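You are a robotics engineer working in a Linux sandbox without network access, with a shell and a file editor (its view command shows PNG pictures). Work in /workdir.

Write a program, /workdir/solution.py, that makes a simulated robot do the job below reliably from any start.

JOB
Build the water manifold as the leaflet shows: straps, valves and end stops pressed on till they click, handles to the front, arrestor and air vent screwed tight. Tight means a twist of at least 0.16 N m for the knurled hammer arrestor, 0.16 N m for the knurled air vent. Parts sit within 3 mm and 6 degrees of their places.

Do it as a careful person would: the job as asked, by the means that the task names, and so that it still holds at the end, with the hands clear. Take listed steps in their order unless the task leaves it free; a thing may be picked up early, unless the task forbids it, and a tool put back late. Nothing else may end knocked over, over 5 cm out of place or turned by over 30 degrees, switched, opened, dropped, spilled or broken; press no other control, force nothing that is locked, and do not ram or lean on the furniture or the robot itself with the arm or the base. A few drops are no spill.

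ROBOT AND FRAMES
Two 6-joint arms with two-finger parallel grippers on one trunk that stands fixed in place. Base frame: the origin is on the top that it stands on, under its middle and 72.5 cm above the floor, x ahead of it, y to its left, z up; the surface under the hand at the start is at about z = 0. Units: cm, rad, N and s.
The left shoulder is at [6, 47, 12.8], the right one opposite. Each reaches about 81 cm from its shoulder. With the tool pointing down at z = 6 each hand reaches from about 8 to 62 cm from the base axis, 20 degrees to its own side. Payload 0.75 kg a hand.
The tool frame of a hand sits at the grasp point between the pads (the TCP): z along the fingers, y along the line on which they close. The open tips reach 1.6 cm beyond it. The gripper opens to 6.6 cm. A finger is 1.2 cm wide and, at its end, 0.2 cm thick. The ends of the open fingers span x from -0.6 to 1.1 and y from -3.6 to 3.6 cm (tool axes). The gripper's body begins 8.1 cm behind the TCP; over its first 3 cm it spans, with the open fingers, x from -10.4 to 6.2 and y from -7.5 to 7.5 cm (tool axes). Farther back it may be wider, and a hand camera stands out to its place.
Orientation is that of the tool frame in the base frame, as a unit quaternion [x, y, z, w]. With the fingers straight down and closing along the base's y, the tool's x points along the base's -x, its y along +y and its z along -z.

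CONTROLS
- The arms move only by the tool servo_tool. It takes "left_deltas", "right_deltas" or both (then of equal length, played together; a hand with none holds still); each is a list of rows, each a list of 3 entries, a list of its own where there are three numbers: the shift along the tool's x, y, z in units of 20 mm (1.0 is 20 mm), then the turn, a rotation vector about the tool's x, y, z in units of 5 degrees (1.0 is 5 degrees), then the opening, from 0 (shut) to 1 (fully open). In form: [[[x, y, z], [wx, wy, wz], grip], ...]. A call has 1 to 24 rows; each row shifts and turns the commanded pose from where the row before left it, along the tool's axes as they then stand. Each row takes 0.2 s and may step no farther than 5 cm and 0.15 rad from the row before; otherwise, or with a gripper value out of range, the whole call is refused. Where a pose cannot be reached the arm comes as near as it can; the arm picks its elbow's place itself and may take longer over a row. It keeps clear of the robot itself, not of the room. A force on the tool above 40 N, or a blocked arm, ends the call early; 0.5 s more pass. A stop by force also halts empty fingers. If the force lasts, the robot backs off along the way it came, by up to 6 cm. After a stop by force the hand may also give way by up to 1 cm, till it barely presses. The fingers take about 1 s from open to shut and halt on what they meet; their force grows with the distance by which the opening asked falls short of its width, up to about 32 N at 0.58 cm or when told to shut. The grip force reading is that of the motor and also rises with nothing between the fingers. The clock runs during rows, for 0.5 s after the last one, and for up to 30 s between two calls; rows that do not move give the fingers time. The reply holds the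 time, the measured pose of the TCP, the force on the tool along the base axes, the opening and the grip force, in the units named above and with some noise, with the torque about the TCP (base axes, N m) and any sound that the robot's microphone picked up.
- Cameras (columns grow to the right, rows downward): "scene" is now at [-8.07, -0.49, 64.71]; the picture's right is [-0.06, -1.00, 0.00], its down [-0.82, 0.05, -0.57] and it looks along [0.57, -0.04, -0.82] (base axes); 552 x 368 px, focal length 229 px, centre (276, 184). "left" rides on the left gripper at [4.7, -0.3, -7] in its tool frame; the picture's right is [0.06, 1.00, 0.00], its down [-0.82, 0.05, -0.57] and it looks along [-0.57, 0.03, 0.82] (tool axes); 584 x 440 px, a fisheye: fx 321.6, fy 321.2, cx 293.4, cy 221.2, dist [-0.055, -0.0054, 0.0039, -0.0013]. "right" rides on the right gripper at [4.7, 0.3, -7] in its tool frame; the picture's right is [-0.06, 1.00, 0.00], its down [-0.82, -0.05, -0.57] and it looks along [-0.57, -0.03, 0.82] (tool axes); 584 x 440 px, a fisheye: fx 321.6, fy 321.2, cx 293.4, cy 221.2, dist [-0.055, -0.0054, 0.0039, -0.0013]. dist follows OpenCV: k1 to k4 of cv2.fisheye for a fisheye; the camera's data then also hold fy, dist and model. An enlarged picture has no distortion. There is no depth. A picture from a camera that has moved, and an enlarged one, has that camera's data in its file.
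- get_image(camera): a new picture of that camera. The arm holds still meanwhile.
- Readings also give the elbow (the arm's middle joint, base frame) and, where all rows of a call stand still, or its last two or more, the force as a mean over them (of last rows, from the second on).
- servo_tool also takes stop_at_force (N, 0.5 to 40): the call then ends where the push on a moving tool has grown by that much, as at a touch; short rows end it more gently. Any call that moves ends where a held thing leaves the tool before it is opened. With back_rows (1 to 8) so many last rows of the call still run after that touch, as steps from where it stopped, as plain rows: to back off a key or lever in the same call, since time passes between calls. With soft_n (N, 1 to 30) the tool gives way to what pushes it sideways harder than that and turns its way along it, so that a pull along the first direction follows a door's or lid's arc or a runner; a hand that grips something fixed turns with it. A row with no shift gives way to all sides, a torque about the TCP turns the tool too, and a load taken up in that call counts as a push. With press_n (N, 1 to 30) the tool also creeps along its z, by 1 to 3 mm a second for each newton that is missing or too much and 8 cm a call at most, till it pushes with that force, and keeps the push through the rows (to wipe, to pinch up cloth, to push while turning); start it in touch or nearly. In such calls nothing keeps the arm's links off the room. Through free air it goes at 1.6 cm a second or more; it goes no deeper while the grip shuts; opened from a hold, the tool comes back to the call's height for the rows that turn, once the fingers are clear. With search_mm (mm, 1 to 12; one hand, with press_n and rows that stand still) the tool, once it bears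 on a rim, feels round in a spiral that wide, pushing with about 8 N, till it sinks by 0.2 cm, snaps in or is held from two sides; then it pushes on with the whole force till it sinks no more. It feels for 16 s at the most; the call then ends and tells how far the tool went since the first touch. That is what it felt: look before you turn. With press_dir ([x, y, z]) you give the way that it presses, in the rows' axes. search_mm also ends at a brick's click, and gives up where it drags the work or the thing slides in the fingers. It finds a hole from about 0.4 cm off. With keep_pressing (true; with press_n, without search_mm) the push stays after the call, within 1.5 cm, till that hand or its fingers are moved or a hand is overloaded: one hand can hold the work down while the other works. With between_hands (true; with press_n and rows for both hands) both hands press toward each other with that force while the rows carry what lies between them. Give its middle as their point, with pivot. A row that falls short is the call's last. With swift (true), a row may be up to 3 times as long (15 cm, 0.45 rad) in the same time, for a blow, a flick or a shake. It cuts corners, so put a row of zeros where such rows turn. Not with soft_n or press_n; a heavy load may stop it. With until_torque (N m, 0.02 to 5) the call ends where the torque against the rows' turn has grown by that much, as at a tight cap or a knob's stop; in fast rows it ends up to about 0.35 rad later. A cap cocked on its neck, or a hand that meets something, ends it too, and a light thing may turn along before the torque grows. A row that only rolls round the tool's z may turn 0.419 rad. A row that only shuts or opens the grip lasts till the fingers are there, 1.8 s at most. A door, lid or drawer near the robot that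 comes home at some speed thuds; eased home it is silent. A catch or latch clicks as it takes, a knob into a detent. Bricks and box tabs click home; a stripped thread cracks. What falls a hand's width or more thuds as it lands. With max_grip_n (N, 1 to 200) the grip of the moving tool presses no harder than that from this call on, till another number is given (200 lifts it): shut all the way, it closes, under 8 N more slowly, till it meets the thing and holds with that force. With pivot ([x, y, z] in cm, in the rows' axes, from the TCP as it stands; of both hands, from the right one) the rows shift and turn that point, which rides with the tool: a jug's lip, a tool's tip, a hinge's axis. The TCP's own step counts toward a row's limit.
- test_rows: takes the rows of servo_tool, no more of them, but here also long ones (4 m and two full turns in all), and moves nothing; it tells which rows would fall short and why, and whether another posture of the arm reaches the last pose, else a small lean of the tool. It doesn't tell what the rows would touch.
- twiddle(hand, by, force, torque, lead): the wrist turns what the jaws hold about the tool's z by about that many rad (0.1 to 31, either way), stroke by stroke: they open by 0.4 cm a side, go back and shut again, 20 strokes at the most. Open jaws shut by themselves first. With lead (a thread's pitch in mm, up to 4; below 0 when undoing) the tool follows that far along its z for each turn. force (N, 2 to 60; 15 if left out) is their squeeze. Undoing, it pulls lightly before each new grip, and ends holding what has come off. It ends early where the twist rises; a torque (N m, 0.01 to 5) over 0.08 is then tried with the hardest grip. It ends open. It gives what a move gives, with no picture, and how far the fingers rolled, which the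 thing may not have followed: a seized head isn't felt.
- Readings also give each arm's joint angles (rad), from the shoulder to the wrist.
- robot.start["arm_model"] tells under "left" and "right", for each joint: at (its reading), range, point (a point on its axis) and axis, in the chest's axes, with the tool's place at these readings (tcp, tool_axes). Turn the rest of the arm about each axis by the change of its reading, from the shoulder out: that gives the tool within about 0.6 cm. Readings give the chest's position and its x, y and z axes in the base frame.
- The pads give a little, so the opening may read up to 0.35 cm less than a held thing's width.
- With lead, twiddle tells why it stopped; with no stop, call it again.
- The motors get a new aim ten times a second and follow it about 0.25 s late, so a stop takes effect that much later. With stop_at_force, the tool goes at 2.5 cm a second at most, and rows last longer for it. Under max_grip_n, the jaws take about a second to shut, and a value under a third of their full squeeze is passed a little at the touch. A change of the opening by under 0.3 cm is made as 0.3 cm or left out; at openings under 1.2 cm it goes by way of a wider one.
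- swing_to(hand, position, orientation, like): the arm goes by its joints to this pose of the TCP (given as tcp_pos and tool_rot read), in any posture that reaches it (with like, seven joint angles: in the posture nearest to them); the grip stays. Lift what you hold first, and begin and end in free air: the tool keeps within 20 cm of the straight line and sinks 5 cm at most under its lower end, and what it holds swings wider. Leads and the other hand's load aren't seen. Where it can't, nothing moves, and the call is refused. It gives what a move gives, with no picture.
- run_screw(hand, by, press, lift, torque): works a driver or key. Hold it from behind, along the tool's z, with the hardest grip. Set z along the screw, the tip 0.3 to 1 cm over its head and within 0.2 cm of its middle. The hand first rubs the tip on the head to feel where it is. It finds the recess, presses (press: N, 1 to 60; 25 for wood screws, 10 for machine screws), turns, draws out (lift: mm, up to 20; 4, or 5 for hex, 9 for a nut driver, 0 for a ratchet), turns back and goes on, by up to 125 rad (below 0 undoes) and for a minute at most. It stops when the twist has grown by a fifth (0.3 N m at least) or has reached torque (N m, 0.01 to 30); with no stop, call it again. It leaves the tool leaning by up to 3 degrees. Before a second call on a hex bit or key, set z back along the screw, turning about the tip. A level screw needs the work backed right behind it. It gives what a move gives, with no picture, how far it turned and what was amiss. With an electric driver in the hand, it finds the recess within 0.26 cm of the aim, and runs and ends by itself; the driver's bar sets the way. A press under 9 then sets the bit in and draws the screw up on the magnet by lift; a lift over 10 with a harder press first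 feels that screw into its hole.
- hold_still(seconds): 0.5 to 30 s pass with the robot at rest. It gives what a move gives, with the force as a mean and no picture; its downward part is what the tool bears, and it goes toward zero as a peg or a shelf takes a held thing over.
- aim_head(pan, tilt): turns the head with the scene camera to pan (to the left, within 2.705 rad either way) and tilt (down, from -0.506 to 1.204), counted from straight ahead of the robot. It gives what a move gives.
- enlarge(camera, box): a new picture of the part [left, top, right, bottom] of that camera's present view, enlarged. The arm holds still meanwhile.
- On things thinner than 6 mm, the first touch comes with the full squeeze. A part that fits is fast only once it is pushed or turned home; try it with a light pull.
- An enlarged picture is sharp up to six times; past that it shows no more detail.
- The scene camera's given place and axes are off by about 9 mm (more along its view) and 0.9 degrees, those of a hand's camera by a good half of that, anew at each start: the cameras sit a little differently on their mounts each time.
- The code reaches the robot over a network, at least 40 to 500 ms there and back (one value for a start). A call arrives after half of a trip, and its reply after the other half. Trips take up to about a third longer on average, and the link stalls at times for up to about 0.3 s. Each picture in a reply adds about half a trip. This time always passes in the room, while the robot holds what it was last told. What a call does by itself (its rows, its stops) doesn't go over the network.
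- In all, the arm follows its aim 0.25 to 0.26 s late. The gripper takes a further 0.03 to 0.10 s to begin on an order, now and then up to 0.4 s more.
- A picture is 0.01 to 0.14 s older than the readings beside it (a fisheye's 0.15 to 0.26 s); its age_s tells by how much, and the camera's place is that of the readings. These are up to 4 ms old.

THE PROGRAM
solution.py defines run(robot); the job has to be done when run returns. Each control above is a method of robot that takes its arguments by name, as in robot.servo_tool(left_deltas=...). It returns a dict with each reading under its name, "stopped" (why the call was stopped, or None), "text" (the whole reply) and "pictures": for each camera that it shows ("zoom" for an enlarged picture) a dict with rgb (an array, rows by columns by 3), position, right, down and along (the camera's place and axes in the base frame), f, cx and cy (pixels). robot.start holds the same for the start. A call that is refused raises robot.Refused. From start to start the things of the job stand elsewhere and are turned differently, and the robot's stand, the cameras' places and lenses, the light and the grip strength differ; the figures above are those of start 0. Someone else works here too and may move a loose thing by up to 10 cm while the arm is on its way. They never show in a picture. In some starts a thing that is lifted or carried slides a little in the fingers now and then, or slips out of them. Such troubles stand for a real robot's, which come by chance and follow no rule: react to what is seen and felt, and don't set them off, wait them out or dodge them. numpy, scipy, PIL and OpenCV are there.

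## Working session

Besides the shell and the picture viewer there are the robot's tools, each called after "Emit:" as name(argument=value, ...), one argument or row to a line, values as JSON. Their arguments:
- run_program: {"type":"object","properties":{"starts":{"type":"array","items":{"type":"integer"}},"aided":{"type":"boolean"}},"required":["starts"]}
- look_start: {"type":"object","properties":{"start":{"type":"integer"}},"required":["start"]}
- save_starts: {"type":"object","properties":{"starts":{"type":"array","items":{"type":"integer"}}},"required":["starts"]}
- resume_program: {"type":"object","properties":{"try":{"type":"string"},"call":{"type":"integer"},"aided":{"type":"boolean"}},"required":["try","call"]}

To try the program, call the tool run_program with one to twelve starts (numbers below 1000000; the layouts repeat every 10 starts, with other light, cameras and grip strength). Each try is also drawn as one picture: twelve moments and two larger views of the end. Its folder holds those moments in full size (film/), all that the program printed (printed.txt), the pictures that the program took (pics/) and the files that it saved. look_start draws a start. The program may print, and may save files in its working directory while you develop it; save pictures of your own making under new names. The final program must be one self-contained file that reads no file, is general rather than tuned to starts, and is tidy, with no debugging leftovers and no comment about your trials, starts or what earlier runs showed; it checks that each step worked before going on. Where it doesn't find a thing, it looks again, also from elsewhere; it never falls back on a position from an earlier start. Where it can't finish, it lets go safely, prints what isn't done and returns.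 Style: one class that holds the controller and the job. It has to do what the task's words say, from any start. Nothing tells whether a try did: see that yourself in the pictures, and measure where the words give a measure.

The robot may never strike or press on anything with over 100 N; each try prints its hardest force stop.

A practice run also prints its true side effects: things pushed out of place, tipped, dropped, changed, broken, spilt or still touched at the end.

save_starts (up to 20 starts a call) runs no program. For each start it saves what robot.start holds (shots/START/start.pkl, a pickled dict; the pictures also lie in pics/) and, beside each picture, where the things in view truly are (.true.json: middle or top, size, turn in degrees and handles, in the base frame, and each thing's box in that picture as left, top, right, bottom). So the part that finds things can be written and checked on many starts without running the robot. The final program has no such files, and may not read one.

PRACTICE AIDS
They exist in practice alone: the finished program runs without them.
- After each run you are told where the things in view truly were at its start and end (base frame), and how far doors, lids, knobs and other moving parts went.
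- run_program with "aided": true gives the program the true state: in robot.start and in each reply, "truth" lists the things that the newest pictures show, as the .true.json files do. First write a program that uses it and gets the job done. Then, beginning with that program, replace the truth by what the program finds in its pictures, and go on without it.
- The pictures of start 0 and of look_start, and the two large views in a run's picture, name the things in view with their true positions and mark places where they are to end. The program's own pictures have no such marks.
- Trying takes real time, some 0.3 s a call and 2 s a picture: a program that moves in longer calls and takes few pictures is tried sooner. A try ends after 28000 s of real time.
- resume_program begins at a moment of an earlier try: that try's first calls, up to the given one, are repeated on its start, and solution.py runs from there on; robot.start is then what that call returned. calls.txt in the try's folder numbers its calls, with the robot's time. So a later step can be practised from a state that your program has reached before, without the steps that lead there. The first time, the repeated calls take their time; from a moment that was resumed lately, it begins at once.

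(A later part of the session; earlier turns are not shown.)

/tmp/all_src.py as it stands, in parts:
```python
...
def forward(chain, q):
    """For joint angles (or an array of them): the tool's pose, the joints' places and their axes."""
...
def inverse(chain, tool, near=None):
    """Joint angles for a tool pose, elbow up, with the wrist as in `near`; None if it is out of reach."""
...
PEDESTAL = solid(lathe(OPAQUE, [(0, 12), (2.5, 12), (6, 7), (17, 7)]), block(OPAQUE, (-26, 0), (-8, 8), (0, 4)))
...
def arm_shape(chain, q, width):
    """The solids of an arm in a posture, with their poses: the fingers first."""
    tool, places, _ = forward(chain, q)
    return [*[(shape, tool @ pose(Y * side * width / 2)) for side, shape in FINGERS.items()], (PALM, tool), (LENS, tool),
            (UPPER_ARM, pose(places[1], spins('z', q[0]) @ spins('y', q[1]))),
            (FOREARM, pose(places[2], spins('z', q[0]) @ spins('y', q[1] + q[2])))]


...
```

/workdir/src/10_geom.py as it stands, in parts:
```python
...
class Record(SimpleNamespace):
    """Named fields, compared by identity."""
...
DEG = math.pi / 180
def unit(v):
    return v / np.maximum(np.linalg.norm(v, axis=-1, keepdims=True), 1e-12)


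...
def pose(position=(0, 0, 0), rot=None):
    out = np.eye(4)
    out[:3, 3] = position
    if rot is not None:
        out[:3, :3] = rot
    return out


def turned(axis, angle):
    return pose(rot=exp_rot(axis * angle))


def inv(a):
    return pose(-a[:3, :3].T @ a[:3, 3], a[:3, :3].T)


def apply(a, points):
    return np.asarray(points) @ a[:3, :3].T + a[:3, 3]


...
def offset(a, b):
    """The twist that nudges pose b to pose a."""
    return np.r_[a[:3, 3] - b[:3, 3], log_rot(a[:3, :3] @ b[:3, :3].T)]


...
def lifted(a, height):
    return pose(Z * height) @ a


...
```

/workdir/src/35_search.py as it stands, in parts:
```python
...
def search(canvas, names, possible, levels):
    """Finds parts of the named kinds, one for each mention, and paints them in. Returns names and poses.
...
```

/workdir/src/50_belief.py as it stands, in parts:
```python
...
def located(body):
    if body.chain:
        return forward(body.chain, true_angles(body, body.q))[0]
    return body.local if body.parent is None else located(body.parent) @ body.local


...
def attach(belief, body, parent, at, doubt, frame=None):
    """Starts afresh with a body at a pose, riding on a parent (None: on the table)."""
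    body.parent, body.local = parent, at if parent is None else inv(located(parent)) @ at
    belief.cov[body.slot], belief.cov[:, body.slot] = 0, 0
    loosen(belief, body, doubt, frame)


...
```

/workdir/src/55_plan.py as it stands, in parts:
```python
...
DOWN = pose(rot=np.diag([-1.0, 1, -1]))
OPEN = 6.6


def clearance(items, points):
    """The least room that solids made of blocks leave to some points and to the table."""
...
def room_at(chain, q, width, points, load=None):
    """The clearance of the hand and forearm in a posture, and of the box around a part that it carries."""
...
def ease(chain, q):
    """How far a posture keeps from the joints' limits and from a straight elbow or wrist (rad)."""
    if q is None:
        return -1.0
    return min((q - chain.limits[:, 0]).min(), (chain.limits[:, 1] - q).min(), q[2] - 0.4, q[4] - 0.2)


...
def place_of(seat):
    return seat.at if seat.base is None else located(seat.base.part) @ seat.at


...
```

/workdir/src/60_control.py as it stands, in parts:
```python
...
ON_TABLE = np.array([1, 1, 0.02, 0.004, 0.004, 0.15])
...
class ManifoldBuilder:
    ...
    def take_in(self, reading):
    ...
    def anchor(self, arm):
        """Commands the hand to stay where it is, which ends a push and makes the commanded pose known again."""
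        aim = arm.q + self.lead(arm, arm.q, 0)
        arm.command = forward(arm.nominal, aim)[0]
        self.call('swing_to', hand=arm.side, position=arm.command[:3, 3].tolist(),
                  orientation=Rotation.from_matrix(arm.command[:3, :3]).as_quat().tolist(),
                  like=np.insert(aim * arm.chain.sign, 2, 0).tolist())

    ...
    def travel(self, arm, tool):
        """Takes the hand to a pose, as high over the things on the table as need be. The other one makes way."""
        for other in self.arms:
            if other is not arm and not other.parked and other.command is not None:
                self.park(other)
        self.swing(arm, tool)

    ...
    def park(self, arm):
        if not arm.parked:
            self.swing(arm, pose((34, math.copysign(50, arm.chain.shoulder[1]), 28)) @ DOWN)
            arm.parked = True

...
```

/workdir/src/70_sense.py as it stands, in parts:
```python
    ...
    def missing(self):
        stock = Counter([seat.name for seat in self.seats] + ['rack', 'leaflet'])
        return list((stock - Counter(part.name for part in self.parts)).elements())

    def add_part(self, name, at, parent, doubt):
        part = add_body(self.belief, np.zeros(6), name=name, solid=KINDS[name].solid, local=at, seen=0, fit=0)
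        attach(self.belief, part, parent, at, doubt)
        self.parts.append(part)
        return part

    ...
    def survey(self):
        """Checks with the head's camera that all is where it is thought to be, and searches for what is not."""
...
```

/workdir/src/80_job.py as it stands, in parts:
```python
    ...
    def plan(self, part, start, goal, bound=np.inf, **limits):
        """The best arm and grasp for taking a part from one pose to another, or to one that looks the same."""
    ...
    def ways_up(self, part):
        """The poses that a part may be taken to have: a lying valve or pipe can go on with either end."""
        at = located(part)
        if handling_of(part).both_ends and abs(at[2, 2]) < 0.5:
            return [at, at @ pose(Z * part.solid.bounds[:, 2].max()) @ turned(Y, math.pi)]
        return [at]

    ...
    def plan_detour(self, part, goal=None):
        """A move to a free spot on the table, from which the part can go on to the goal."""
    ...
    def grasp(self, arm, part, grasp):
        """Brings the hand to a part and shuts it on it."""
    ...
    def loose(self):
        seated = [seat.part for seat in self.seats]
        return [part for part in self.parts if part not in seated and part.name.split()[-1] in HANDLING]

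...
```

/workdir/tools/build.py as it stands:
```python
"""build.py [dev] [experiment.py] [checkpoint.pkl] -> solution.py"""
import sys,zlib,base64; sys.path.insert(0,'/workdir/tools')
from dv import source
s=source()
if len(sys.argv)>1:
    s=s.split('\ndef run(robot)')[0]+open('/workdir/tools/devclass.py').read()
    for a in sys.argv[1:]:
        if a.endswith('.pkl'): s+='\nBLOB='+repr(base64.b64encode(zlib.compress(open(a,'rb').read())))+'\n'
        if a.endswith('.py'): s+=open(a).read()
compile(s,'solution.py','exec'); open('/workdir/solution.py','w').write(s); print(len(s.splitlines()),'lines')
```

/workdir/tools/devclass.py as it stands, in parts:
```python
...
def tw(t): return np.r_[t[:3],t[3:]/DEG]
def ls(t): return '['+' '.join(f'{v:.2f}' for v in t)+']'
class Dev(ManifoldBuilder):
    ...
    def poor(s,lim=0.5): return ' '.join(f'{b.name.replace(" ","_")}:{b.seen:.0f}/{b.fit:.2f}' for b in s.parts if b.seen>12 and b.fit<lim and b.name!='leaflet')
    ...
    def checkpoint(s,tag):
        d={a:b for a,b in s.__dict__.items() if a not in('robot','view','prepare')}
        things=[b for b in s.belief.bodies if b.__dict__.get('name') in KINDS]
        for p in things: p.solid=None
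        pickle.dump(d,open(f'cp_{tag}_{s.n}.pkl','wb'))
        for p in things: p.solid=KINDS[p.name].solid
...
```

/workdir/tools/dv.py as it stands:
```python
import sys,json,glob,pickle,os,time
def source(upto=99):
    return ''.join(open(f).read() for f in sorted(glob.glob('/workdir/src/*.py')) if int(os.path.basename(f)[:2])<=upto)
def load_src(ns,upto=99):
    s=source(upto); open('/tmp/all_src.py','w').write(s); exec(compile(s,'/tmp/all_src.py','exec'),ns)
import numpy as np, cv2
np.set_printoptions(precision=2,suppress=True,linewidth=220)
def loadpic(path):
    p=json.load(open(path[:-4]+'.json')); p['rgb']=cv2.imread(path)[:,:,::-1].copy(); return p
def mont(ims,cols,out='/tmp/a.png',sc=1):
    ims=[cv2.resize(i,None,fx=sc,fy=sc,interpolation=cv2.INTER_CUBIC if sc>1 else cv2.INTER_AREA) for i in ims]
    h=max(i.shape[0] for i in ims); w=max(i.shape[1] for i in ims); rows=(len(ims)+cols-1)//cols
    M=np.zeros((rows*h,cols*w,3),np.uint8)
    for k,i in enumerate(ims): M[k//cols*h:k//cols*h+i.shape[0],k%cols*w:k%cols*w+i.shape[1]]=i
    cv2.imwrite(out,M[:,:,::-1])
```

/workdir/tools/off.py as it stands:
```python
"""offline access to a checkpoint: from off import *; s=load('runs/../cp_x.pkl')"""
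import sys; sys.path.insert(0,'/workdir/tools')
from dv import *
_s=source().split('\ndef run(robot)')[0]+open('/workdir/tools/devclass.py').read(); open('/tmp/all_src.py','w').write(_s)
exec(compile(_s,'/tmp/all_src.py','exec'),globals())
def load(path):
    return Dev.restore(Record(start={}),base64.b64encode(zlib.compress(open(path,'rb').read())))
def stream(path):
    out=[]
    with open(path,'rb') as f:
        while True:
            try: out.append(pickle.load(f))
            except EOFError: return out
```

```bash
cd /workdir; cut -c1-200 runs/024_start0/log.txt | tail -n +121 | grep -v -e '^.*stroke' | head -100 | tail -78; tail -12 runs/024_start0/calls.txt | cut -c1-250
```

```text
[174 297s]   look arrestor 115/0.76  | poor 
[176 299s]   look arrestor 184/0.72  | poor 
[177 301s]   settled 1 [0.00 -0.04 0.03 -0.15 -0.11 -0.10]
[180 305s]   look  load 165/0.70  | poor 
[180 305s]   in hand [-0.03 -0.03 0.01 -0.08 -0.23 -0.08] w 2.57 grip 31.5
[182 308s]   look board 506/0.70 load 162/0.70  | poor 
[184 311s]   look board 455/0.66 load 158/0.69  | poor 
[185 314s]   settled 1 [-0.04 -0.02 -0.02 -0.08 0.12 -0.00]
[187 317s]   press 6  went [0.04 0.01 -0.72 0.19 -0.17 -0.03] over 0.62 F [-1.6, -1.2, 5.4] w 2.57
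[192 325s]   look board 584/0.71  | poor 
[193 327s]   settled 1 [0.02 0.01 0.17 -0.07 0.05 0.36]
[199 338s]   look board 560/0.71  | poor 
[200 340s]   settled 1 [0.06 0.08 0.21 0.40 -0.49 0.04]
[206 351s]   look board 578/0.72  | poor 
[207 355s]   settled 1 [0.05 -0.04 -0.13 0.02 0.11 0.09]
[213 366s]   look board 532/0.70  | poor 
[213 366s]   settled 0 [-0.04 0.04 -0.08 -0.10 0.54 -0.00]
[215 372s]   > servo_tool stopped in row 10 (right hand): the torque grew by the amount asked; the commanded pose is now the measured one  
[221 379s]   tighten 0.33 T 0.51 True
[225 383s]   look board 550/0.73  | poor 
[225 383s] DONE arrestor misfit 0.12 [0.00 -0.03 0.10 0.17 0.09 0.00] 105/0.72
[225 383s] FILL 7 blue valve
[225 383s] PICK blue valve [32.98 24.66 3.00] left cost 0.97 tilt 20 h 5.6
[228 399s]   look blue_valve 112/0.81  | poor 
[230 402s]   look blue_valve 177/0.74  | poor rack:19/0.32
[230 402s]   settled 0 [-0.06 0.01 -0.05 0.23 -0.19 -0.67]
[233 407s]   look  load 173/0.66  | poor board:76/0.48
[233 407s]   in hand [-0.07 -0.13 -0.09 0.23 -0.22 -1.23] w 2.63 grip 31.6
[235 411s]   look board 403/0.65 load 166/0.69  | poor 
[237 415s]   look board 404/0.63 load 162/0.65  | poor vent:40/0.43
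[238 418s]   settled 1 [-0.07 -0.02 -0.13 -0.21 -0.04 -0.10]
[240 421s]   press 10  went [0.07 -0.02 -1.91 -0.43 -0.28 -0.08] over 0.48 F [-0.8, -1.1, 11.0] w 2.63
[241 422s]   > servo_tool  heard: snap snap
[241 422s]   press 26  went [0.20 -0.08 -0.41 -1.63 -1.07 0.41] over  F [-5.1, 4.4, 18.7] w 2.68
[245 427s]   look board 534/0.64  | poor vent:51/0.49
[245 427s] DONE blue valve misfit 0.16 [0.02 0.01 0.15 0.19 -0.14 0.72] 108/0.71
[245 427s] FILL 8 blue valve
[245 427s] PICK blue valve [25.62 27.41 3.00] left cost 0.83 tilt 20 h 5.6
[247 437s]   look blue_valve 109/0.78  | poor board:80/0.49
[249 440s]   look blue_valve 178/0.74  | poor board:32/0.49
[250 442s]   settled 1 [0.01 -0.09 0.10 -0.31 -0.12 0.12]
[253 446s]   look  load 177/0.70  | poor board:67/0.45
[253 446s]   in hand [-0.04 -0.08 0.08 -0.07 -0.10 -0.04] w 2.63 grip 31.6
[255 450s]   look board 478/0.68 load 163/0.72  | poor 
[257 454s]   look board 418/0.67 load 155/0.70  | poor 
[258 457s]   settled 1 [0.04 0.07 -0.07 0.04 0.15 0.07]
[260 460s]   press 10  went [0.02 -0.04 -1.89 -0.32 -0.62 -0.31] over 0.26 F [-2.2, 1.5, 11.1] w 2.63
[261 462s]   > servo_tool  heard: snap snap
[261 462s]   press 26  went [0.25 -0.12 -0.25 -1.40 -1.23 -0.04] over  F [-4.3, 7.2, 23.5] w 2.65
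[265 466s]   look board 571/0.68  | poor 
[265 466s] DONE blue valve misfit 0.15 [0.01 0.02 0.14 0.12 -0.12 -0.08] 101/0.74
[265 466s] FILL 9 blue valve
[265 466s] PICK blue valve [19.93 20.77 3.00] left cost 0.85 tilt 20 h 5.6
[267 474s]   look blue_valve 111/0.77  | poor 
[269 478s]   look blue_valve 174/0.74  | poor 
[270 480s]   settled 1 [-0.03 -0.03 0.01 -0.15 0.05 -0.08]
[273 484s]   look  load 176/0.68  | poor 
[273 484s]   in hand [-0.02 -0.06 0.02 0.12 -0.10 0.10] w 2.63 grip 32.5
[275 488s]   look board 474/0.70 load 164/0.70  | poor 
[277 491s]   look board 407/0.71 load 159/0.72  | poor 
[280 496s]   settled 3 [-0.02 -0.04 0.19 -0.47 0.14 -0.00]
[282 499s]   press 10  went [0.22 -0.17 -2.14 -0.57 -0.73 -0.22] over 0.08 F [0.2, 1.4, 10.6] w 2.63
[283 501s]   > servo_tool  heard: snap snap
[283 501s]   press 26  went [0.28 -0.05 -0.27 -1.33 -1.38 0.06] over  F [-4.4, 7.2, 22.6] w 2.63
[287 505s]   look board 580/0.72  | poor 
[287 505s] DONE blue valve misfit 0.13 [0.03 0.01 0.12 0.14 -0.11 -0.19] 104/0.75
[287 505s] FILL 10 blue valve
[287 505s] PICK blue valve [16.64 26.36 3.00] left cost 0.86 tilt 20 h 5.6
[288 512s]   > servo_tool  left hand out of reach, approached as far as the arm can: row 9 (row 9: the arm would meet the robot's body; short by 3.2 cm and 0.035 rad) 
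[289 512s]   look blue_valve 103/0.75  | poor 
[291 516s]   look blue_valve 164/0.70  | poor 
[298 523s]   settled 7 [0.69 -2.70 2.12 -2.55 -1.55 -5.76]
[299 525s] SETBACK the grip missed the blue valve
[300 525s] SETBACK in recover swing_to was refused: it found no way there; nothing moved
[301 525s] SETBACK in recover swing_to was refused: it found no way there; nothing moved
[302 525s] SETBACK in recover swing_to was refused: it found no way there; nothing moved
[303 525s] SETBACK in recover swing_to was refused: it found no way there; nothing moved
[304 525s] SETBACK in recover swing_to was refused: it found no way there; nothing moved
289 512.1 s enlarge
290 515.7 s servo_tool
291 515.8 s enlarge
292 517.4 s servo_tool
293 518.4 s servo_tool
294 519.4 s servo_tool
295 520.4 s servo_tool
296 521.4 s servo_tool
297 522.4 s servo_tool
298 523.4 s servo_tool
299 525.4 s servo_tool
300 526.7 s swing_to
```

```bash
cd /workdir; ls runs/024_start0/cp_* | tr '\n' ' '; cat > /tmp/a.py <<'E'
import sys; sys.path.insert(0,'/workdir/tools')
from off import *
s=load(glob.glob('runs/024_start0/cp_10_*')[0])
seat=s.seats[10]; p=[p for p in s.loose() if p.name=='blue valve'][0]
m=s.plan(p,located(p),place_of(seat)); arm=m.arm
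for t in (m.start@m.grasp@pose(-Z*5),m.start@m.grasp):
    q=inverse(arm.chain,t); print(t,q,forward(arm.chain,q)[1])
    pts=np.concatenate([apply(at,sh.skin) for sh,at in s.fixtures]); print(room_at(arm.chain,q,4,pts))
E
python3 /tmp/a.py
```

```text
runs/024_start0/cp_01_19.pkl runs/024_start0/cp_02_45.pkl runs/024_start0/cp_03_68.pkl runs/024_start0/cp_04_88.pkl runs/024_start0/cp_05_119.pkl runs/024_start0/cp_06_172.pkl runs/024_start0/cp_07_225.pkl runs/024_start0/cp_08_245.pkl runs/024_start0/cp_09_265.pkl runs/024_start0/cp_10_287.pkl [[-0.93  0.15  0.34 15.53]
 [ 0.14  0.99 -0.05 26.87]
 [-0.34  0.   -0.94 10.31]
 [ 0.    0.    0.    1.  ]] [-1.42 -0.44  2.48  0.39  1.04 -1.46] [[ 5.91 47.02 12.76]
 [ 5.91 47.02 12.76]
 [ 4.8  54.44 42.42]
 [ 8.78 27.87 29.09]
 [ 8.78 27.87 29.09]
 [ 8.78 27.87 29.09]]
2.0
[[-0.93  0.15  0.34 17.22]
 [ 0.14  0.99 -0.05 26.62]
 [-0.34  0.   -0.94  5.61]
 [ 0.    0.    0.    1.  ]] [-1.34 -0.31  2.56  0.45  0.81 -1.49] [[ 5.91 47.02 12.76]
 [ 5.91 47.02 12.76]
 [ 5.12 50.39 43.16]
 [10.47 27.62 24.39]
 [10.47 27.62 24.39]
 [10.47 27.62 24.39]]
2.0
```

View /workdir/runs/024_start0/film.png

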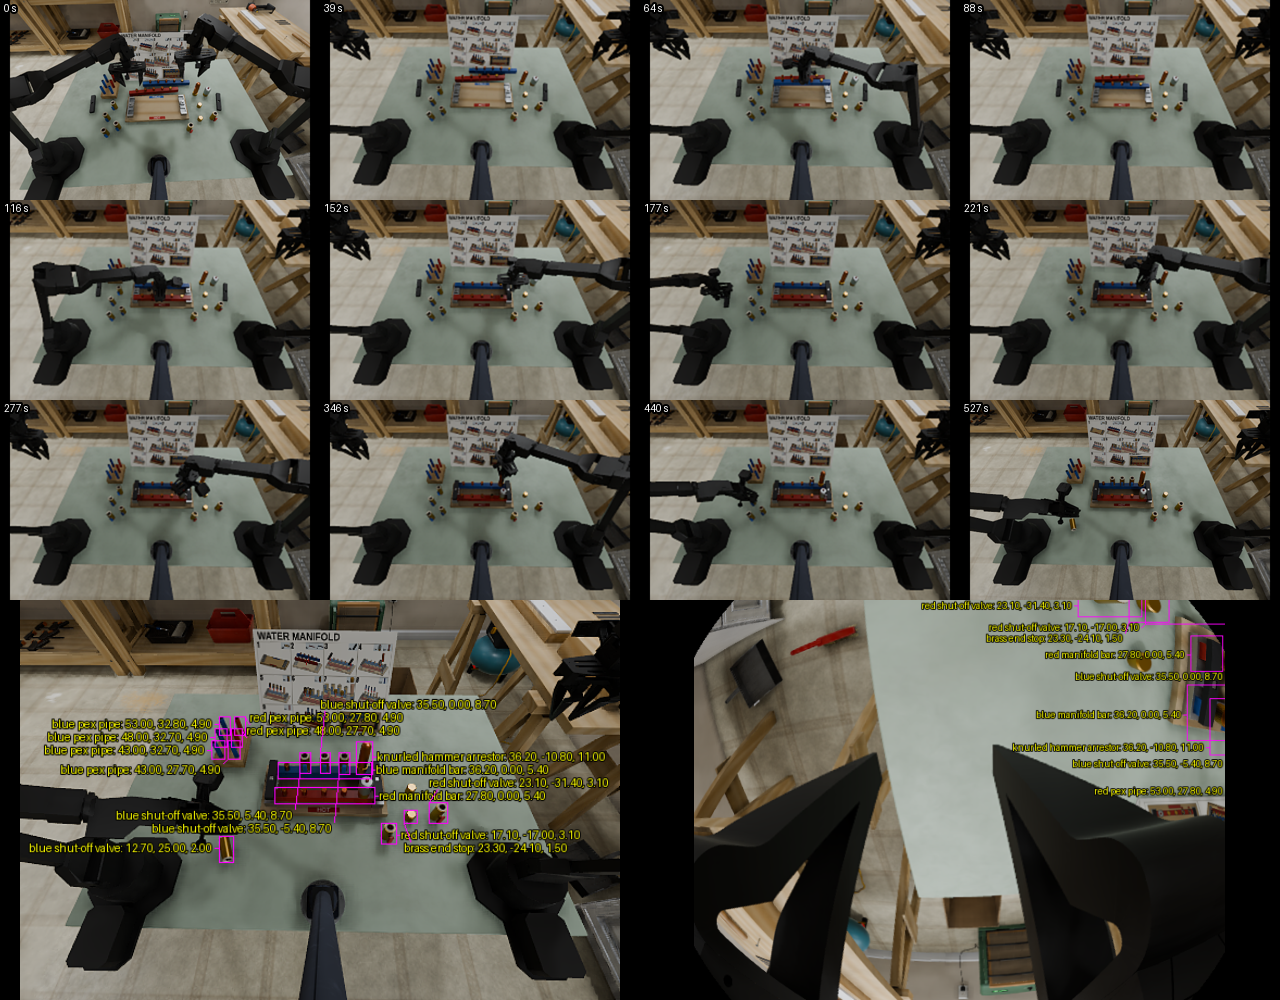

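```bash
cd /workdir; cat > exp/e12.py <<'E'
def run(robot):
    s=Dev(robot); rng=np.random.default_rng(0); out=[]
    for arm in s.arms: s.anchor(arm); s.park(arm)
    for arm in s.arms:
        side=1 if arm.side=='left' else -1
        s.travel(arm,pose((32,side*20,20))@DOWN)
        k=0
        while k<(260 if side>0 else 60):
            rot=turned(Z,-side*rng.uniform(-0.5,2.0))@turned(Y,-rng.uniform(-20,55)*DEG)@turned(Z,rng.uniform(-2.5,2.5))@DOWN
            a=pose((rng.uniform(26,36),side*rng.uniform(0,30),rng.uniform(3,14)))@rot
            b=pose((rng.uniform(-2,14),side*rng.uniform(0,42),a[2,3]))@rot
            if ease(arm.nominal,inverse(arm.nominal,a))<0.15: continue
            k+=1; rows=[]; cur=arm.command
            for t in (a,b):
                st=offset(inv(cur)@t,pose()); rows.append([(st[:3]/2).tolist(),(st[3:]/(5*DEG)).tolist(),0.6]); cur=t
            try: r=robot.test_rows(**{arm.side+'_deltas':rows}); txt=r['text']
            except robot.Refused as e: txt='REFUSED '+str(e)
            out.append((arm.side,a,b,txt))
            if k<4: print({x:y for x,y in r.items() if x!='pictures'})
    pickle.dump((out,[a.nominal for a in s.arms]),open('map.pkl','wb'))
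E
python3 tools/build.py exp/e12.py
```

```text
1893 lines
```

Emit:
run_program(
  starts=[0],
  aided=true,
)

```text
start 0: the program ran to its end; ended at 45 s after 327 calls; force stops 0; side effects: none; picture: runs/025_start0/film.png
truly, at the start (base frame, cm): blue manifold bar middle [51.1, -7.0, 2.4], turned -90.0 degrees; blue pex pipe middle [43.0, 32.7, 4.9], turned -90.0 degrees; blue pex pipe middle [48.0, 32.7, 4.9], turned -90.0 degrees; blue pex pipe middle [53.0, 32.8, 4.9], turned -90.0 degrees; blue pex pipe middle [43.0, 27.7, 4.9], turned -90.0 degrees; red manifold bar middle [44.5, 1.5, 2.4], turned -87.0 degrees; red pex pipe middle [48.0, 27.7, 4.9], turned -90.0 degrees; red pex pipe middle [53.0, 27.8, 4.9], turned -90.0 degrees; blue shut-off valve middle [19.9, 21.1, 3.1], turned -82.0 degrees; blue shut-off valve middle [25.6, 27.8, 3.1], turned -75.0 degrees; blue shut-off valve middle [16.6, 26.7, 3.1], turned -68.0 degrees; blue shut-off valve middle [32.9, 25.1, 3.1], turned -98.0 degrees; knurled hammer arrestor middle [41.7, -25.2, 5.4], turned -74.0 degrees; red shut-off valve middle [17.1, -17.0, 3.1], turned -81.0 degrees; red shut-off valve middle [23.1, -31.4, 3.1], turned -83.0 degrees; brass end stop middle [23.3, -24.1, 1.5], turned -93.0 degrees
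truly, at the end (base frame, cm): blue manifold bar middle [51.1, -7.0, 2.4], turned -90.0 degrees; blue pex pipe middle [43.0, 32.7, 4.9], turned -90.0 degrees; blue pex pipe middle [48.0, 32.7, 4.9], turned -90.0 degrees; blue pex pipe middle [53.0, 32.8, 4.9], turned -90.0 degrees; blue pex pipe middle [43.0, 27.7, 4.9], turned -90.0 degrees; red manifold bar middle [44.5, 1.5, 2.4], turned -87.0 degrees; red pex pipe middle [48.0, 27.7, 4.9], turned -90.0 degrees; red pex pipe middle [53.0, 27.8, 4.9], turned -90.0 degrees; blue shut-off valve middle [19.9, 21.1, 3.1], turned -82.0 degrees; blue shut-off valve middle [25.6, 27.8, 3.1], turned -75.0 degrees; blue shut-off valve middle [16.6, 26.7, 3.1], turned -68.0 degrees; blue shut-off valve middle [32.9, 25.1, 3.1], turned -98.0 degrees; knurled hammer arrestor middle [41.7, -25.2, 5.4], turned -74.0 degrees; red shut-off valve middle [17.1, -17.0, 3.1], turned -81.0 degrees; red shut-off valve middle [23.1, -31.4, 3.1], turned -83.0 degrees; brass end stop middle [23.3, -24.1, 1.5], turned -93.0 degrees
 hand would fall short: row 2 (row 2: the arm would meet the robot's body; short by 8.8 cm and 0.0 rad; no clear posture reaches the last pose from here)", 'right hand would fall short': "row 2 (row 2: the arm would meet the robot's body; short by 8.8 cm and 0.0 rad; no clear posture reaches the last pose from here)", 'truth': [{'name': 'blue manifold bar', 'centre': [51.1, -7.0, 2.4], 'size': [32.0, 2.6, 4.8], 'yaw': -90.0, 'tilt': 0, 'foot_top_z': [0.0, 4.8]}, {'name': 'blue pex pipe', 'centre': [43.0, 32.7, 4.9], 'size': [1.6, 1.6, 9.0], 'yaw': -90.0, 'tilt': 0, 'foot_top_z': [0.4, 9.4]}, {'name': 'blue pex pipe', 'centre': [48.0, 32.7, 4.9], 'size': [1.6, 1.6, 9.0], 'yaw': -90.0, 'tilt': 0, 'foot_top_z': [0.4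, 9.4]}, {'name': 'blue pex pipe', 'centre': [53.0, 32.8, 4.9], 'size': [1.6, 1.6, 9.0], 'yaw': -90.0, 'tilt': 0, 'foot_top_z': [0.4, 9.4]}, {'name': 'blue pex pipe', 'centre': [43.0, 27.7, 4.9], 'size': [1.6, 1.6, 9.0], 'yaw': -90.0, 'tilt': 0, 'foot_top_z': [0.4, 9.4]}, {'name': 'red manifold bar', 'centre': [44.5, 1.5, 2.4], 'size': [32.0, 2.6, 4.8], 'yaw': -87.0, 'tilt': 0, 'foot_top_z': [0.0, 4.8]}, {'name': 'red pex pipe', 'centre': [48.0, 27.7, 4.9], 'size': [1.6, 1.6, 9.0], 'yaw': -90.0, 'tilt': 0, 'foot_top_z': [0.4, 9.4]}, {'name': 'red pex pipe', 'centre': [53.0, 27.8, 4.9], 'size': [1.6, 1.6, 9.0], 'yaw': -90.0, 'tilt': 0, 'foot_top_z': [0.4, 9.4]}, {'name': 'blue shut-off valve', 'centre': [19.9, 21.1, 3.1], 'size': [2.7, 4.0, 6.2], 'yaw': -82.0, 'tilt': 0, 'foot_top_z': [0.0, 6.2]}, {'name': 'blue shut-off valve', 'centre': [25.6, 27.8, 3.1], 'size': [2.7, 4.0, 6.2], 'yaw': -75.0, 'tilt': 0, 'foot_top_z': [0.0, 6.2]}, {'name': 'blue shut-off valve', 'centre': [16.6, 26.7, 3.1], 'size': [2.7, 4.0, 6.2], 'yaw': -68.0, 'tilt': 0, 'foot_top_z': [0.0, 6.2]}, {'name': 'blue shut-off valve', 'centre': [32.9, 25.1, 3.1], 'size': [2.7, 4.0, 6.2], 'yaw': -98.0, 'tilt': 0, 'foot_top_z': [0.0, 6.2]}, {'name': 'knurled hammer arrestor', 'centre': [41.7, -25.2, 5.4], 'size': [3.2, 3.2, 10.7], 'yaw': -74.0, 'tilt': 0, 'foot_top_z': [0.0, 10.7]}, {'name': 'red shut-off valve', 'centre': [17.1, -17.0, 3.1], 'size': [2.7, 4.0, 6.2], 'yaw': -81.0, 'tilt': 0, 'foot_top_z': [0.0, 6.2]}, {'name': 'red shut-off valve', 'centre': [23.1, -31.4, 3.1], 'size': [2.7, 4.0, 6.2], 'yaw': -83.0, 'tilt': 0, 'foot_top_z': [0.0, 6.2]}, {'name': 'brass end stop', 'centre': [23.3, -24.1, 1.5], 'size': [2.7, 2.7, 3.0], 'yaw': -93.0, 'tilt': 0, 'foot_top_z': [0.0, 3.0]}]}
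```

```bash
cd /workdir; cat > /tmp/a.py <<'E'
import sys,re; sys.path.insert(0,'/workdir/tools')
from off import *
from collections import Counter
out,ch=pickle.load(open('runs/025_start0/map.pkl','rb'))
print(Counter(re.sub(r'[\d.]+','#',[l for l in o[3].split('\n') if 'truth' not in l][-1])[:200] for o in out).most_common(20))
P=[]
for side,a,b,txt in out:
    m=re.search(r"fall short: row 2 \(row 2: the arm would meet the robot's body; short by ([\d.]+) cm and ([\d.]+) rad",txt)
    if not m or float(m[2])>0.01: continue
    d=unit(a[:3,3]-b[:3,3]); t=pose(b[:3,3]+d*float(m[1]),b[:3,:3]); c=ch[side=='right']; q=inverse(c,t)
    if q is None: continue
    P.append((side,t,q,forward(c,q)[1]))
pickle.dump(P,open('/tmp/P.pkl','wb')); print(len(P))
im=np.full((700,1400,3),255,np.uint8)
for side,t,q,pl in P:
    sg=1 if side=='left' else -1
    for pt,col in ((t[:3,3],(255,0,0)),(apply(t,-10*Z),(0,160,0)),(pl[3],(0,0,255))):
        cv2.circle(im,(int(650-pt[1]*sg*12),int(550-pt[0]*12)),3,col,-1 if sg>0 else 1)
        cv2.circle(im,(int(900+pt[0]*12),int(650-pt[2]*12)),3,col,-1 if sg>0 else 1)
for v in range(-10,50,10):
    cv2.line(im,(0,550-v*12),(700,550-v*12),(200,200,200)); cv2.line(im,(650-v*12,0),(650-v*12,700),(200,200,200)); cv2.line(im,(900+v*12,0),(900+v*12,700),(200,200,200)); cv2.line(im,(750,650-v*12),(1400,650-v*12),(200,200,200))
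cv2.imwrite('/tmp/a.png',im[:,:,::-1])
E
python3 /tmp/a.py
```

```text
[("left hand would fall short: row # (row #: the arm would meet the robot's body; short by # cm and # rad; no clear posture reaches the last pose from here)", 125), ("left hand would fall short: row # (row #: the arm would meet the robot's body; short by # cm and # rad; no clear posture reaches the last pose from here; it does with the tool turned by [-#, #, -#] ra", 40), ("left hand would fall short: row # (row #: the arm would meet the robot's body; short by # cm and # rad; no clear posture reaches the last pose from here; it does with the tool turned by [-#, #, #] rad", 28), ("right hand would fall short: row # (row #: the arm would meet the robot's body; short by # cm and # rad; no clear posture reaches the last pose from here)", 24), ('every row is in reach', 23), ('left hand would fall short: row #, # (row #: joint # at its end (# is at the shoulder); short by # cm and # rad; no clear posture reaches the last pose from here)', 12), ("right hand would fall short: row # (row #: the arm would meet the robot's body; short by # cm and # rad; no clear posture reaches the last pose from here; it does with the tool turned by [-#, #, #] ra", 12), ("left hand would fall short: row # (row #: the arm would meet the robot's body; short by # cm and # rad; no clear posture reaches the last pose from here; it does with the tool turned by [#, #, -#] rad", 10), ('left hand would fall short: row #, # (row #: joint # at its end (# is at the shoulder); short by # cm and # rad; no clear posture reaches the last pose from here; it does with the tool turned by [-#, ', 8), ('right hand would fall short: row #, # (row #: joint # at its end (# is at the shoulder); short by # cm and # rad; no clear posture reaches the last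 pose from here)', 7), ("left hand would fall short: row # (row #: the arm would meet the robot's body; short by # cm and # rad; no clear posture reaches the last pose from here; it does with the tool turned by [#, #, #] rad ", 5), ("right hand would fall short: row # (row #: the arm would meet the robot's body; short by # cm and # rad; no clear posture reaches the last pose from here; it does with the tool turned by [-#, #, -#] r", 5), ('left hand would fall short: row # (row #: joint # at its end (# is at the shoulder); short by # cm and # rad; no clear posture reaches the last pose from here; it does with the tool turned by [-#, #, ', 4), ('left hand would fall short: row # (row #: joint # at its end (# is at the shoulder); short by # cm and # rad; no clear posture reaches the last pose from here)', 2), ("left hand would fall short: row #, # (row #: the arm would meet the robot's body; short by # cm and # rad; no clear posture reaches the last pose from here)", 2), ('right hand would fall short: row #, # (row #: joint # at its end (# is at the shoulder); short by # cm and # rad; no clear posture reaches the last pose from here; it does with the tool turned by [-#,', 2), ('right hand would fall short: row # (row #: joint # at its end (# is at the shoulder); short by # cm and # rad; no clear posture reaches the last pose from here)', 2), ("right hand would fall short: row # (row #: the arm would meet the robot's body; short by # cm and # rad; no clear posture reaches the last pose from here; it does with the tool turned by [#, #, -#] ra", 2), ("right hand would fall short: row # (row #: the arm would meet the robot's body; short by # cm and # rad; no clear posture reaches the last pose from here; it does with the tool turned by [#, #, #] rad", 2), ("left hand would fall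 short: row # (row #: the arm can't take that pose from this posture; short by # cm and # rad; no clear posture reaches the last pose from here)", 1)]
253
```

View /tmp/a.png

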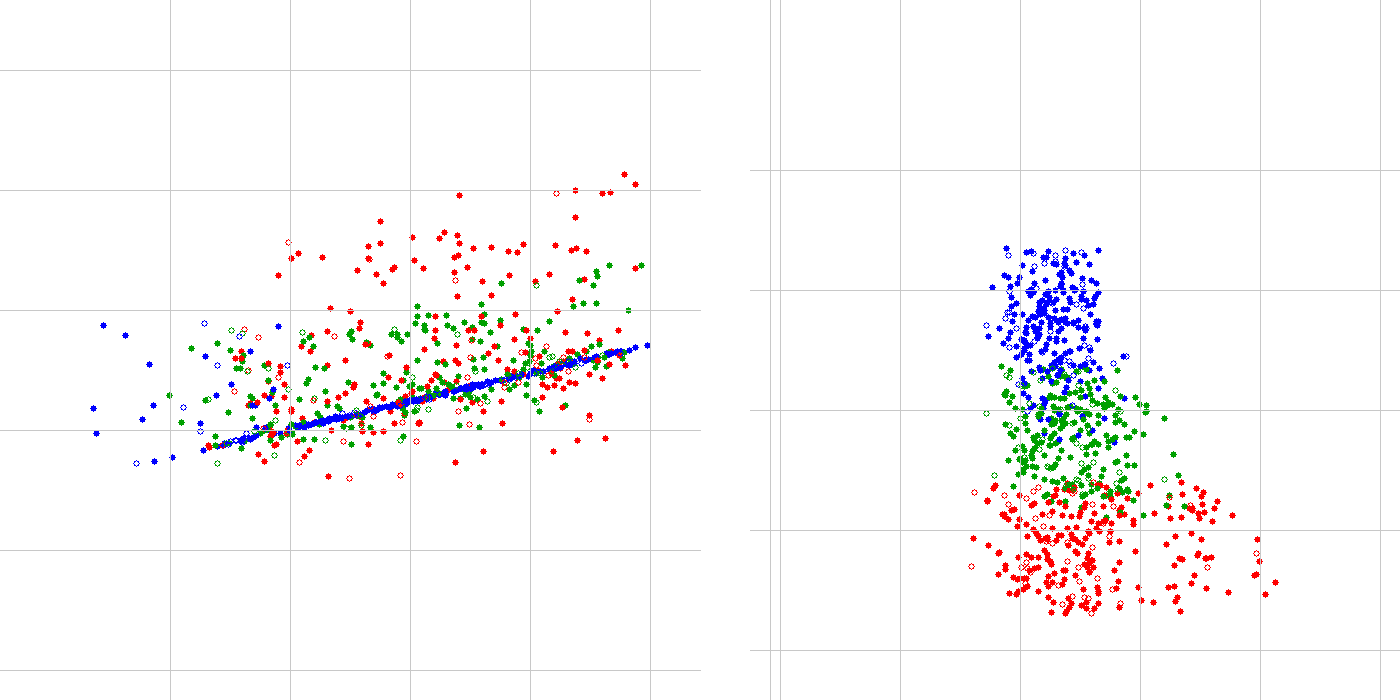

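```bash
cd /workdir; cat > /tmp/a.py <<'E'
import sys,re; sys.path.insert(0,'/workdir/tools')
from off import *
out,ch=pickle.load(open('runs/025_start0/map.pkl','rb')); P=pickle.load(open('/tmp/P.pkl','rb'))
for sd in ('left','right'):
    w=np.array([abs(q[0]) for side,t,q,pl in P if side==sd]); print(sd,np.percentile(w,[0,5,10,20,30,50,80,100]).round(3))
for side,t,q,pl in P:
    if abs(q[0])<1.31:
        c=ch[side=='right']; pts=apply(pose(c.shoulder*(1,1,0)),PEDESTAL.skin); up=arm_shape(c,q,4)[-2]
        hand=arm_shape(c,q,4)[:4]
        print(side,q,t[:3,3],'room ped %.1f upper %.1f'%(clearance([(a,lifted(b,0)) for a,b in hand],pts),clearance(hand,apply(up[1],up[0].skin))), 'dist %.1f %.1f %.1f'%tuple(np.linalg.norm((apply(t,-k*Z)-c.shoulder)[:2]) for k in (0,10,20)))
E
python3 /tmp/a.py
```

```text
left [0.1  1.   1.33 1.33 1.34 1.34 1.34 1.35]
right [0.65 0.88 1.11 1.32 1.33 1.34 1.34 1.35]
left [-0.78 -0.53  2.73 -0.37  0.78  1.95] [15.28 30.81  5.01] room ped 1.1 upper 2.0 dist 18.7 16.3 14.2
left [-0.75 -0.54  3.01 -2.09  0.38  0.26] [18.22 26.89  5.72] room ped -3.1 upper -0.2 dist 23.5 15.8 8.3
left [-1.3  -0.42  2.72  0.23  0.73 -1.26] [13.8  30.45  3.  ] room ped 1.2 upper 1.2 dist 18.3 16.9 15.6
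left [-1.   -0.54  2.71  0.12  0.87 -0.75] [16.54 34.08  4.91] room ped 1.5 upper 2.0 dist 16.7 15.5 14.4
left [-1.13 -0.4   2.65 -0.03  0.91 -1.91] [12.83 31.55  3.96] room ped 1.7 upper 2.0 dist 16.9 17.1 17.3
left [-0.51 -0.58  2.88 -1.14  0.63 -2.69] [17.84 28.2   6.58] room ped -0.6 upper 0.1 dist 22.2 16.1 10.8
left [-0.92 -0.49  2.57  0.02  1.13  2.04] [15.92 34.53  7.44] room ped 1.0 upper 2.0 dist 15.9 16.6 17.3
left [-0.76 -0.99  2.86 -0.39  0.8  -0.18] [14.01 31.83  8.68] room ped -1.4 upper 0.4 dist 17.2 11.8 6.8
left [-0.91 -0.29  2.54 -0.19  1.2  -0.37] [12.18 33.28  5.66] room ped 1.6 upper 2.0 dist 15.0 17.6 20.4
left [-0.11 -0.47  2.83 -0.95  1.18  0.79] [14.81 30.83  8.03] room ped 0.6 upper 0.8 dist 18.4 13.9 12.8
left [-0.24 -1.21  2.9  -0.66  1.01  2.15] [16.   34.01 10.73] room ped -2.0 upper -2.0 dist 16.4 9.7 3.8
left [-1.29 -0.56  2.68 -0.04  0.96 -1.15] [ 9.81 31.41  5.87] room ped 0.0 upper 1.5 dist 16.1 15.4 14.8
left [-1.16 -0.59  2.61 -0.25  1.19 -1.01] [ 7.34 32.13  8.69] room ped -0.3 upper 2.0 dist 14.9 15.0 15.4
left [-1.16 -0.6   2.61  0.01  1.15 -1.88] [12.08 33.49  8.29] room ped -0.3 upper 2.0 dist 14.8 15.0 15.1
left [-1.3  -0.53  2.65 -0.01  1.    0.85] [10.06 31.72  5.92] room ped 1.1 upper 2.0 dist 15.8 15.7 15.5
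left [-0.27 -0.28  2.9  -1.33  0.91  1.72] [16.51 28.26  4.74] room ped -0.6 upper 2.0 dist 21.5 15.7 12.3
left [-1.16 -0.41  2.67  0.19  0.84 -2.11] [15.56 31.82  3.93] room ped 1.6 upper 2.0 dist 17.9 17.2 16.6
left [-1.01 -0.62  2.75 -0.23  0.78 -0.94] [12.71 30.47  5.59] room ped 0.0 upper 1.5 dist 17.8 15.3 12.8
left [-0.1  -1.05  2.89 -0.86  1.43  1.44] [ 9.53 31.58 11.71] room ped -1.7 upper -0.8 dist 15.8 9.3 5.8
left [-1.12 -0.79  2.75 -0.03  0.94 -0.61] [12.31 32.73  7.56] room ped -0.1 upper 1.0 dist 15.6 13.1 10.6
right [ 1.19 -0.66  2.88  0.93  0.54 -2.42] [  5.95 -25.07   6.95] room ped 1.1 upper 1.6 dist 21.9 15.8 10.3
right [ 1.06 -0.36  2.56 -0.07  1.1   1.74] [ 14.92 -33.44   5.67] room ped 2.0 upper 2.0 dist 16.2 17.7 19.2
right [ 0.65 -0.45  2.66  0.29  0.86  0.7 ] [ 17.68 -32.61   5.07] room ped 1.7 upper 2.0 dist 18.5 17.3 16.3
right [ 0.86 -0.51  2.73  0.29  0.78 -2.16] [ 14.39 -30.99   4.45] room ped 0.5 upper 2.0 dist 18.1 16.2 14.4
right [ 0.83 -0.39  2.64 -0.01  0.85  0.86] [ 18.37 -33.78   3.89] room ped 2.0 upper 2.0 dist 18.1 17.7 17.4
right [ 1.3  -0.63  2.67 -0.    1.02  0.79] [ 10.1  -32.24   6.89] room ped 0.6 upper 1.7 dist 15.3 14.6 13.9
right [ 0.94 -0.77  2.82  0.09  0.89 -0.03] [ 13.23 -34.62   5.35] room ped -1.0 upper 0.2 dist 14.3 12.2 10.0
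right [ 1.3  -1.18  2.84  0.25  0.77  0.03] [  7.32 -29.23  12.38] room ped -0.4 upper 0.9 dist 17.8 11.1 4.3
```

```bash
cd /workdir; cat /tmp/s2.py; ls runs/009_start10 | head -20; ls shots | head -30
```

```text
import sys; sys.path.insert(0,'/workdir/tools')
from dv import *
load_src(globals(),50)
from pm import overlay
import pm; pm.__dict__.update({k:v for k,v in globals().items() if k not in('overlay',)})
ims=[]
ON=(0.4,0.4,0.02,0.004,0.004,0.08)
for k in map(int,sys.argv[1:]):
    D=pickle.load(open(f'runs/009_start{k}/log.pkl','rb')); L=D['log']; t0=time.time()
    m=mosaic(L[0]['pic'],[l['pic'] for l in L[1:5]]); v=make_view(m,camera_pose(m))
    fixed=[(MAST,pose())]
    for h in('left','right'):
        ch=make_chain(D['model'][h],np.array([0,0,12.8])); q=np.array(L[0]['r'][h+'_joint angles'])[JOINTS]*ch.sign
        fixed+=arm_shape(ch,q,6.6)+[(PEDESTAL,pose(ch.shoulder*(1,1,0)))]
    B=Record(cov=np.zeros((0,0)),bodies=[]); cam=add_body(B,[0.5,0.5,0.9]+[0.012]*3,local=v.pose); shown=[]
    def add(n,at,parent=None,d=ON):
        b=add_body(B,np.zeros(6),name=n,solid=KINDS[n].solid,local=at); attach(B,b,parent,at,d); shown.append(b); return b
    print(k)
    for group in (['board'],['blue bar','red bar','rack'],['leaflet'],['blue valve']*4+['red valve']*2+['arrestor','vent']+['strap','end stop']*2):
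        v.pose=located(cam)
        cv=make_canvas(v,fixed+[(b.solid,located(b)) for b in shown]); g=on_level(cv,np.stack(np.meshgrid(*map(np.arange,cv.depth.shape[1::-1])),-1),2)
        allowed=(g[...,0]>-10)&(g[...,0]<(62 if group[0]!='leaflet' else 100))&(np.abs(g[...,1])<(52 if group[0]!='leaflet' else 25))
        F=search(cv,group,allowed)
        for n,at,a in F:
            b=add(n,at,d=(1.5,1.5,0.02,0.002,0.002,0.08) if len(group)<4 else ON); b.a=a
            if n=='rack':
                for h in HOLES:
                    c=max(('blue pipe','red pipe'),key=lambda n:gain_of(cv,KINDS[n].solid,at@h)); add(c,at@h,b,(0.05,0.05,0.02,0.01,0.01,0)).a=Record(gain=9,fit=1)
        Q=register(B,v,cam,shown,fixed,shown)
    print('  t',round(time.time()-t0,1),'cam',offset(located(cam),camera_pose(m))*np.r_[1,1,1,[1/DEG]*3])
    for b,n,q in zip(shown,*Q):
        at=located(b)
        if 'pipe' not in b.name and (q<0.7 or b.a.fit<0.75 or at[2,2]<0.9 or b.name in('leaflet','vent')): print('  ',b.name,at[:2,3].round(1),round(heading(at[:3,0])/DEG),'' if at[2,2]>0.9 else 'LYING','g',round(b.a.gain,1),'fit',round(b.a.fit,2),'q',round(q,2),end=';')
    print(len(shown))
    v.pose=located(cam); pickle.dump((B,cam,shown,fixed,m),open(f'/tmp/sv{k}.pkl','wb'))
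    c=v.centre.astype(int); ims.append(overlay(v,[(b.solid,located(b)) for b in shown])[max(c[1]-450,0):c[1]+300,c[0]-480:c[0]+480])
    cv2.imwrite(f'/tmp/ov{k}.png',ims[-1][:,:,::-1])
calls.txt
film
film.png
log.pkl
pics
printed.txt
solution.py
0
1
2
3
4
5
6
7
8
9
```

```bash
cd /workdir; python3 - <<'E'
def sub(f,a,b):
    s=open(f).read(); assert a in s,(f,a); open(f,'w').write(s.replace(a,b,1))
sub('src/55_plan.py','''    """How far a posture keeps from the joints' limits and from a straight elbow or wrist (rad)."""
    if q is None:
        return -1.0
    return min((q - chain.limits[:, 0]).min(), (chain.limits[:, 1] - q).min(), q[2] - 0.4, q[4] - 0.2)
''','''    """How far a posture keeps from the joints' limits, a straight elbow or wrist and the robot's body (rad)."""
    if q is None:
        return -1.0
    least = min((q - chain.limits[:, 0]).min(), (chain.limits[:, 1] - q).min(), q[2] - 0.4, q[4] - 0.2,
                3 * (WAIST - abs(q[0])))
    if least > 0 and q[2] > 2.2:
        hand = apply(forward(chain, q)[0], [Z * 0, Z * -10]) - chain.shoulder
        least = min(least, (np.hypot(hand[:, 0], hand[:, 1]) - (16.3, 18)).min() / 10)
    return least
''')
sub('src/55_plan.py','OPEN = 6.6\n','OPEN = 6.6\nWAIST = 1.325  # beyond this turn of its first joint an arm meets the stand\n')
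E
cat > tools/offsurvey.py <<'E'
import sys; sys.path.insert(0,'/workdir/tools')
from off import *
os.makedirs('/tmp/os',exist_ok=True); os.chdir('/tmp/os')
for k in map(int,sys.argv[1:]):
    D=pickle.load(open(f'/workdir/runs/009_start{k}/log.pkl','rb')); L=D['log']
    st=pickle.load(open(f'/workdir/shots/{k%10}/start.pkl','rb'))
    s=Dev(Record(start=st)); s.take_in(L[0]['r']); pics=iter(L)
    s.picture=lambda *a: next(pics)['pic']; s.n=k
    t0=time.time(); s.survey(); del s.picture
    print(k,round(time.time()-t0),'s missing',s.missing(),'poor',s.poor(0.55),'board',ls(tw(offset(located(s.board),pose()))),'lying',[p.name for p in s.parts if located(p)[2,2]<0.5])
    s.checkpoint('L')
E
cat > tools/offplan.py <<'E'
import sys; sys.path.insert(0,'/workdir/tools')
from off import *
for k in map(int,sys.argv[1:]):
    s=load(f'/tmp/os/cp_L_{k}.pkl'); out=[]; t0=time.time()
    def show(m): return f"{m.arm.side[0]}{math.degrees(math.acos(min(1,-m.grasp[2,2]))):.0f}:{m.cost:.1f}"
    for seat in s.seats[1:]:
        txt=seat.name.replace(' ','')[:6]
        for _ in range(3):
            parts=[p for p in s.loose() if p.name==seat.name]
            if not parts: txt+=' MISSING'; break
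            m=Record(cost=np.inf,arm=None)
            for p in parts:
                for st in s.ways_up(p):
                    b=s.plan(p,st,place_of(seat),m.cost); m=b if b.arm else m
            if m.arm: txt+=' '+show(m); break
            t1=time.time(); d=next(filter(None,(s.plan_detour(p,place_of(seat)) for p in parts)),None)
            if not d: txt+=f' NONE({time.time()-t1:.0f}s)'; m.part=parts[0]; break
            txt+=f' DETOUR({show(d)} {time.time()-t1:.0f}s to {d.goal[:2,3]})'; attach(s.belief,d.part,None,d.goal,ON_TABLE)
        seat.part=m.part if parts else s.add_part(seat.name,pose(),None,ON_TABLE)
        attach(s.belief,seat.part,seat.base.part,place_of(seat),ON_TABLE); out.append(txt)
    print(k,f'{time.time()-t0:.0f}s',' | '.join(out),flush=True)
E
export OMP_NUM_THREADS=1; (python3 tools/offsurvey.py 10 11 12 13 14 & python3 tools/offsurvey.py 15 16 17 18 19; wait) 2>&1
```

```text
15 28 s missing ['vent'] poor  board [31.97 1.27 0.02 0.44 -0.33 -89.89] lying []
16 21 s missing [] poor  board [27.90 -4.61 0.01 0.00 -0.16 -88.90] lying ['blue valve']
17 18 s missing [] poor  board [18.19 -5.34 0.02 0.26 -0.24 -90.09] lying ['arrestor']
18 21 s missing [] poor  board [26.91 -4.23 0.01 0.34 -0.35 -89.22] lying ['blue valve']
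19 29 s missing ['blue valve'] poor vent:54/0.44 board [16.98 -5.83 0.02 0.24 -0.42 -90.25] lying ['blue valve', 'end stop', 'vent']
10 21 s missing [] poor  board [31.45 0.39 0.01 0.02 -0.19 -89.81] lying []
11 22 s missing [] poor  board [28.82 -5.78 0.00 0.29 -0.45 -90.36] lying ['blue valve', 'vent']
12 21 s missing [] poor  board [27.75 -3.98 0.02 -0.04 -0.17 -89.12] lying ['blue valve']
13 30 s missing [] poor  board [27.78 -5.06 0.02 0.18 -0.28 -90.54] lying ['blue valve']
14 32 s missing [] poor  board [27.12 -4.57 0.01 0.23 -0.13 -90.09] lying ['blue valve']
```

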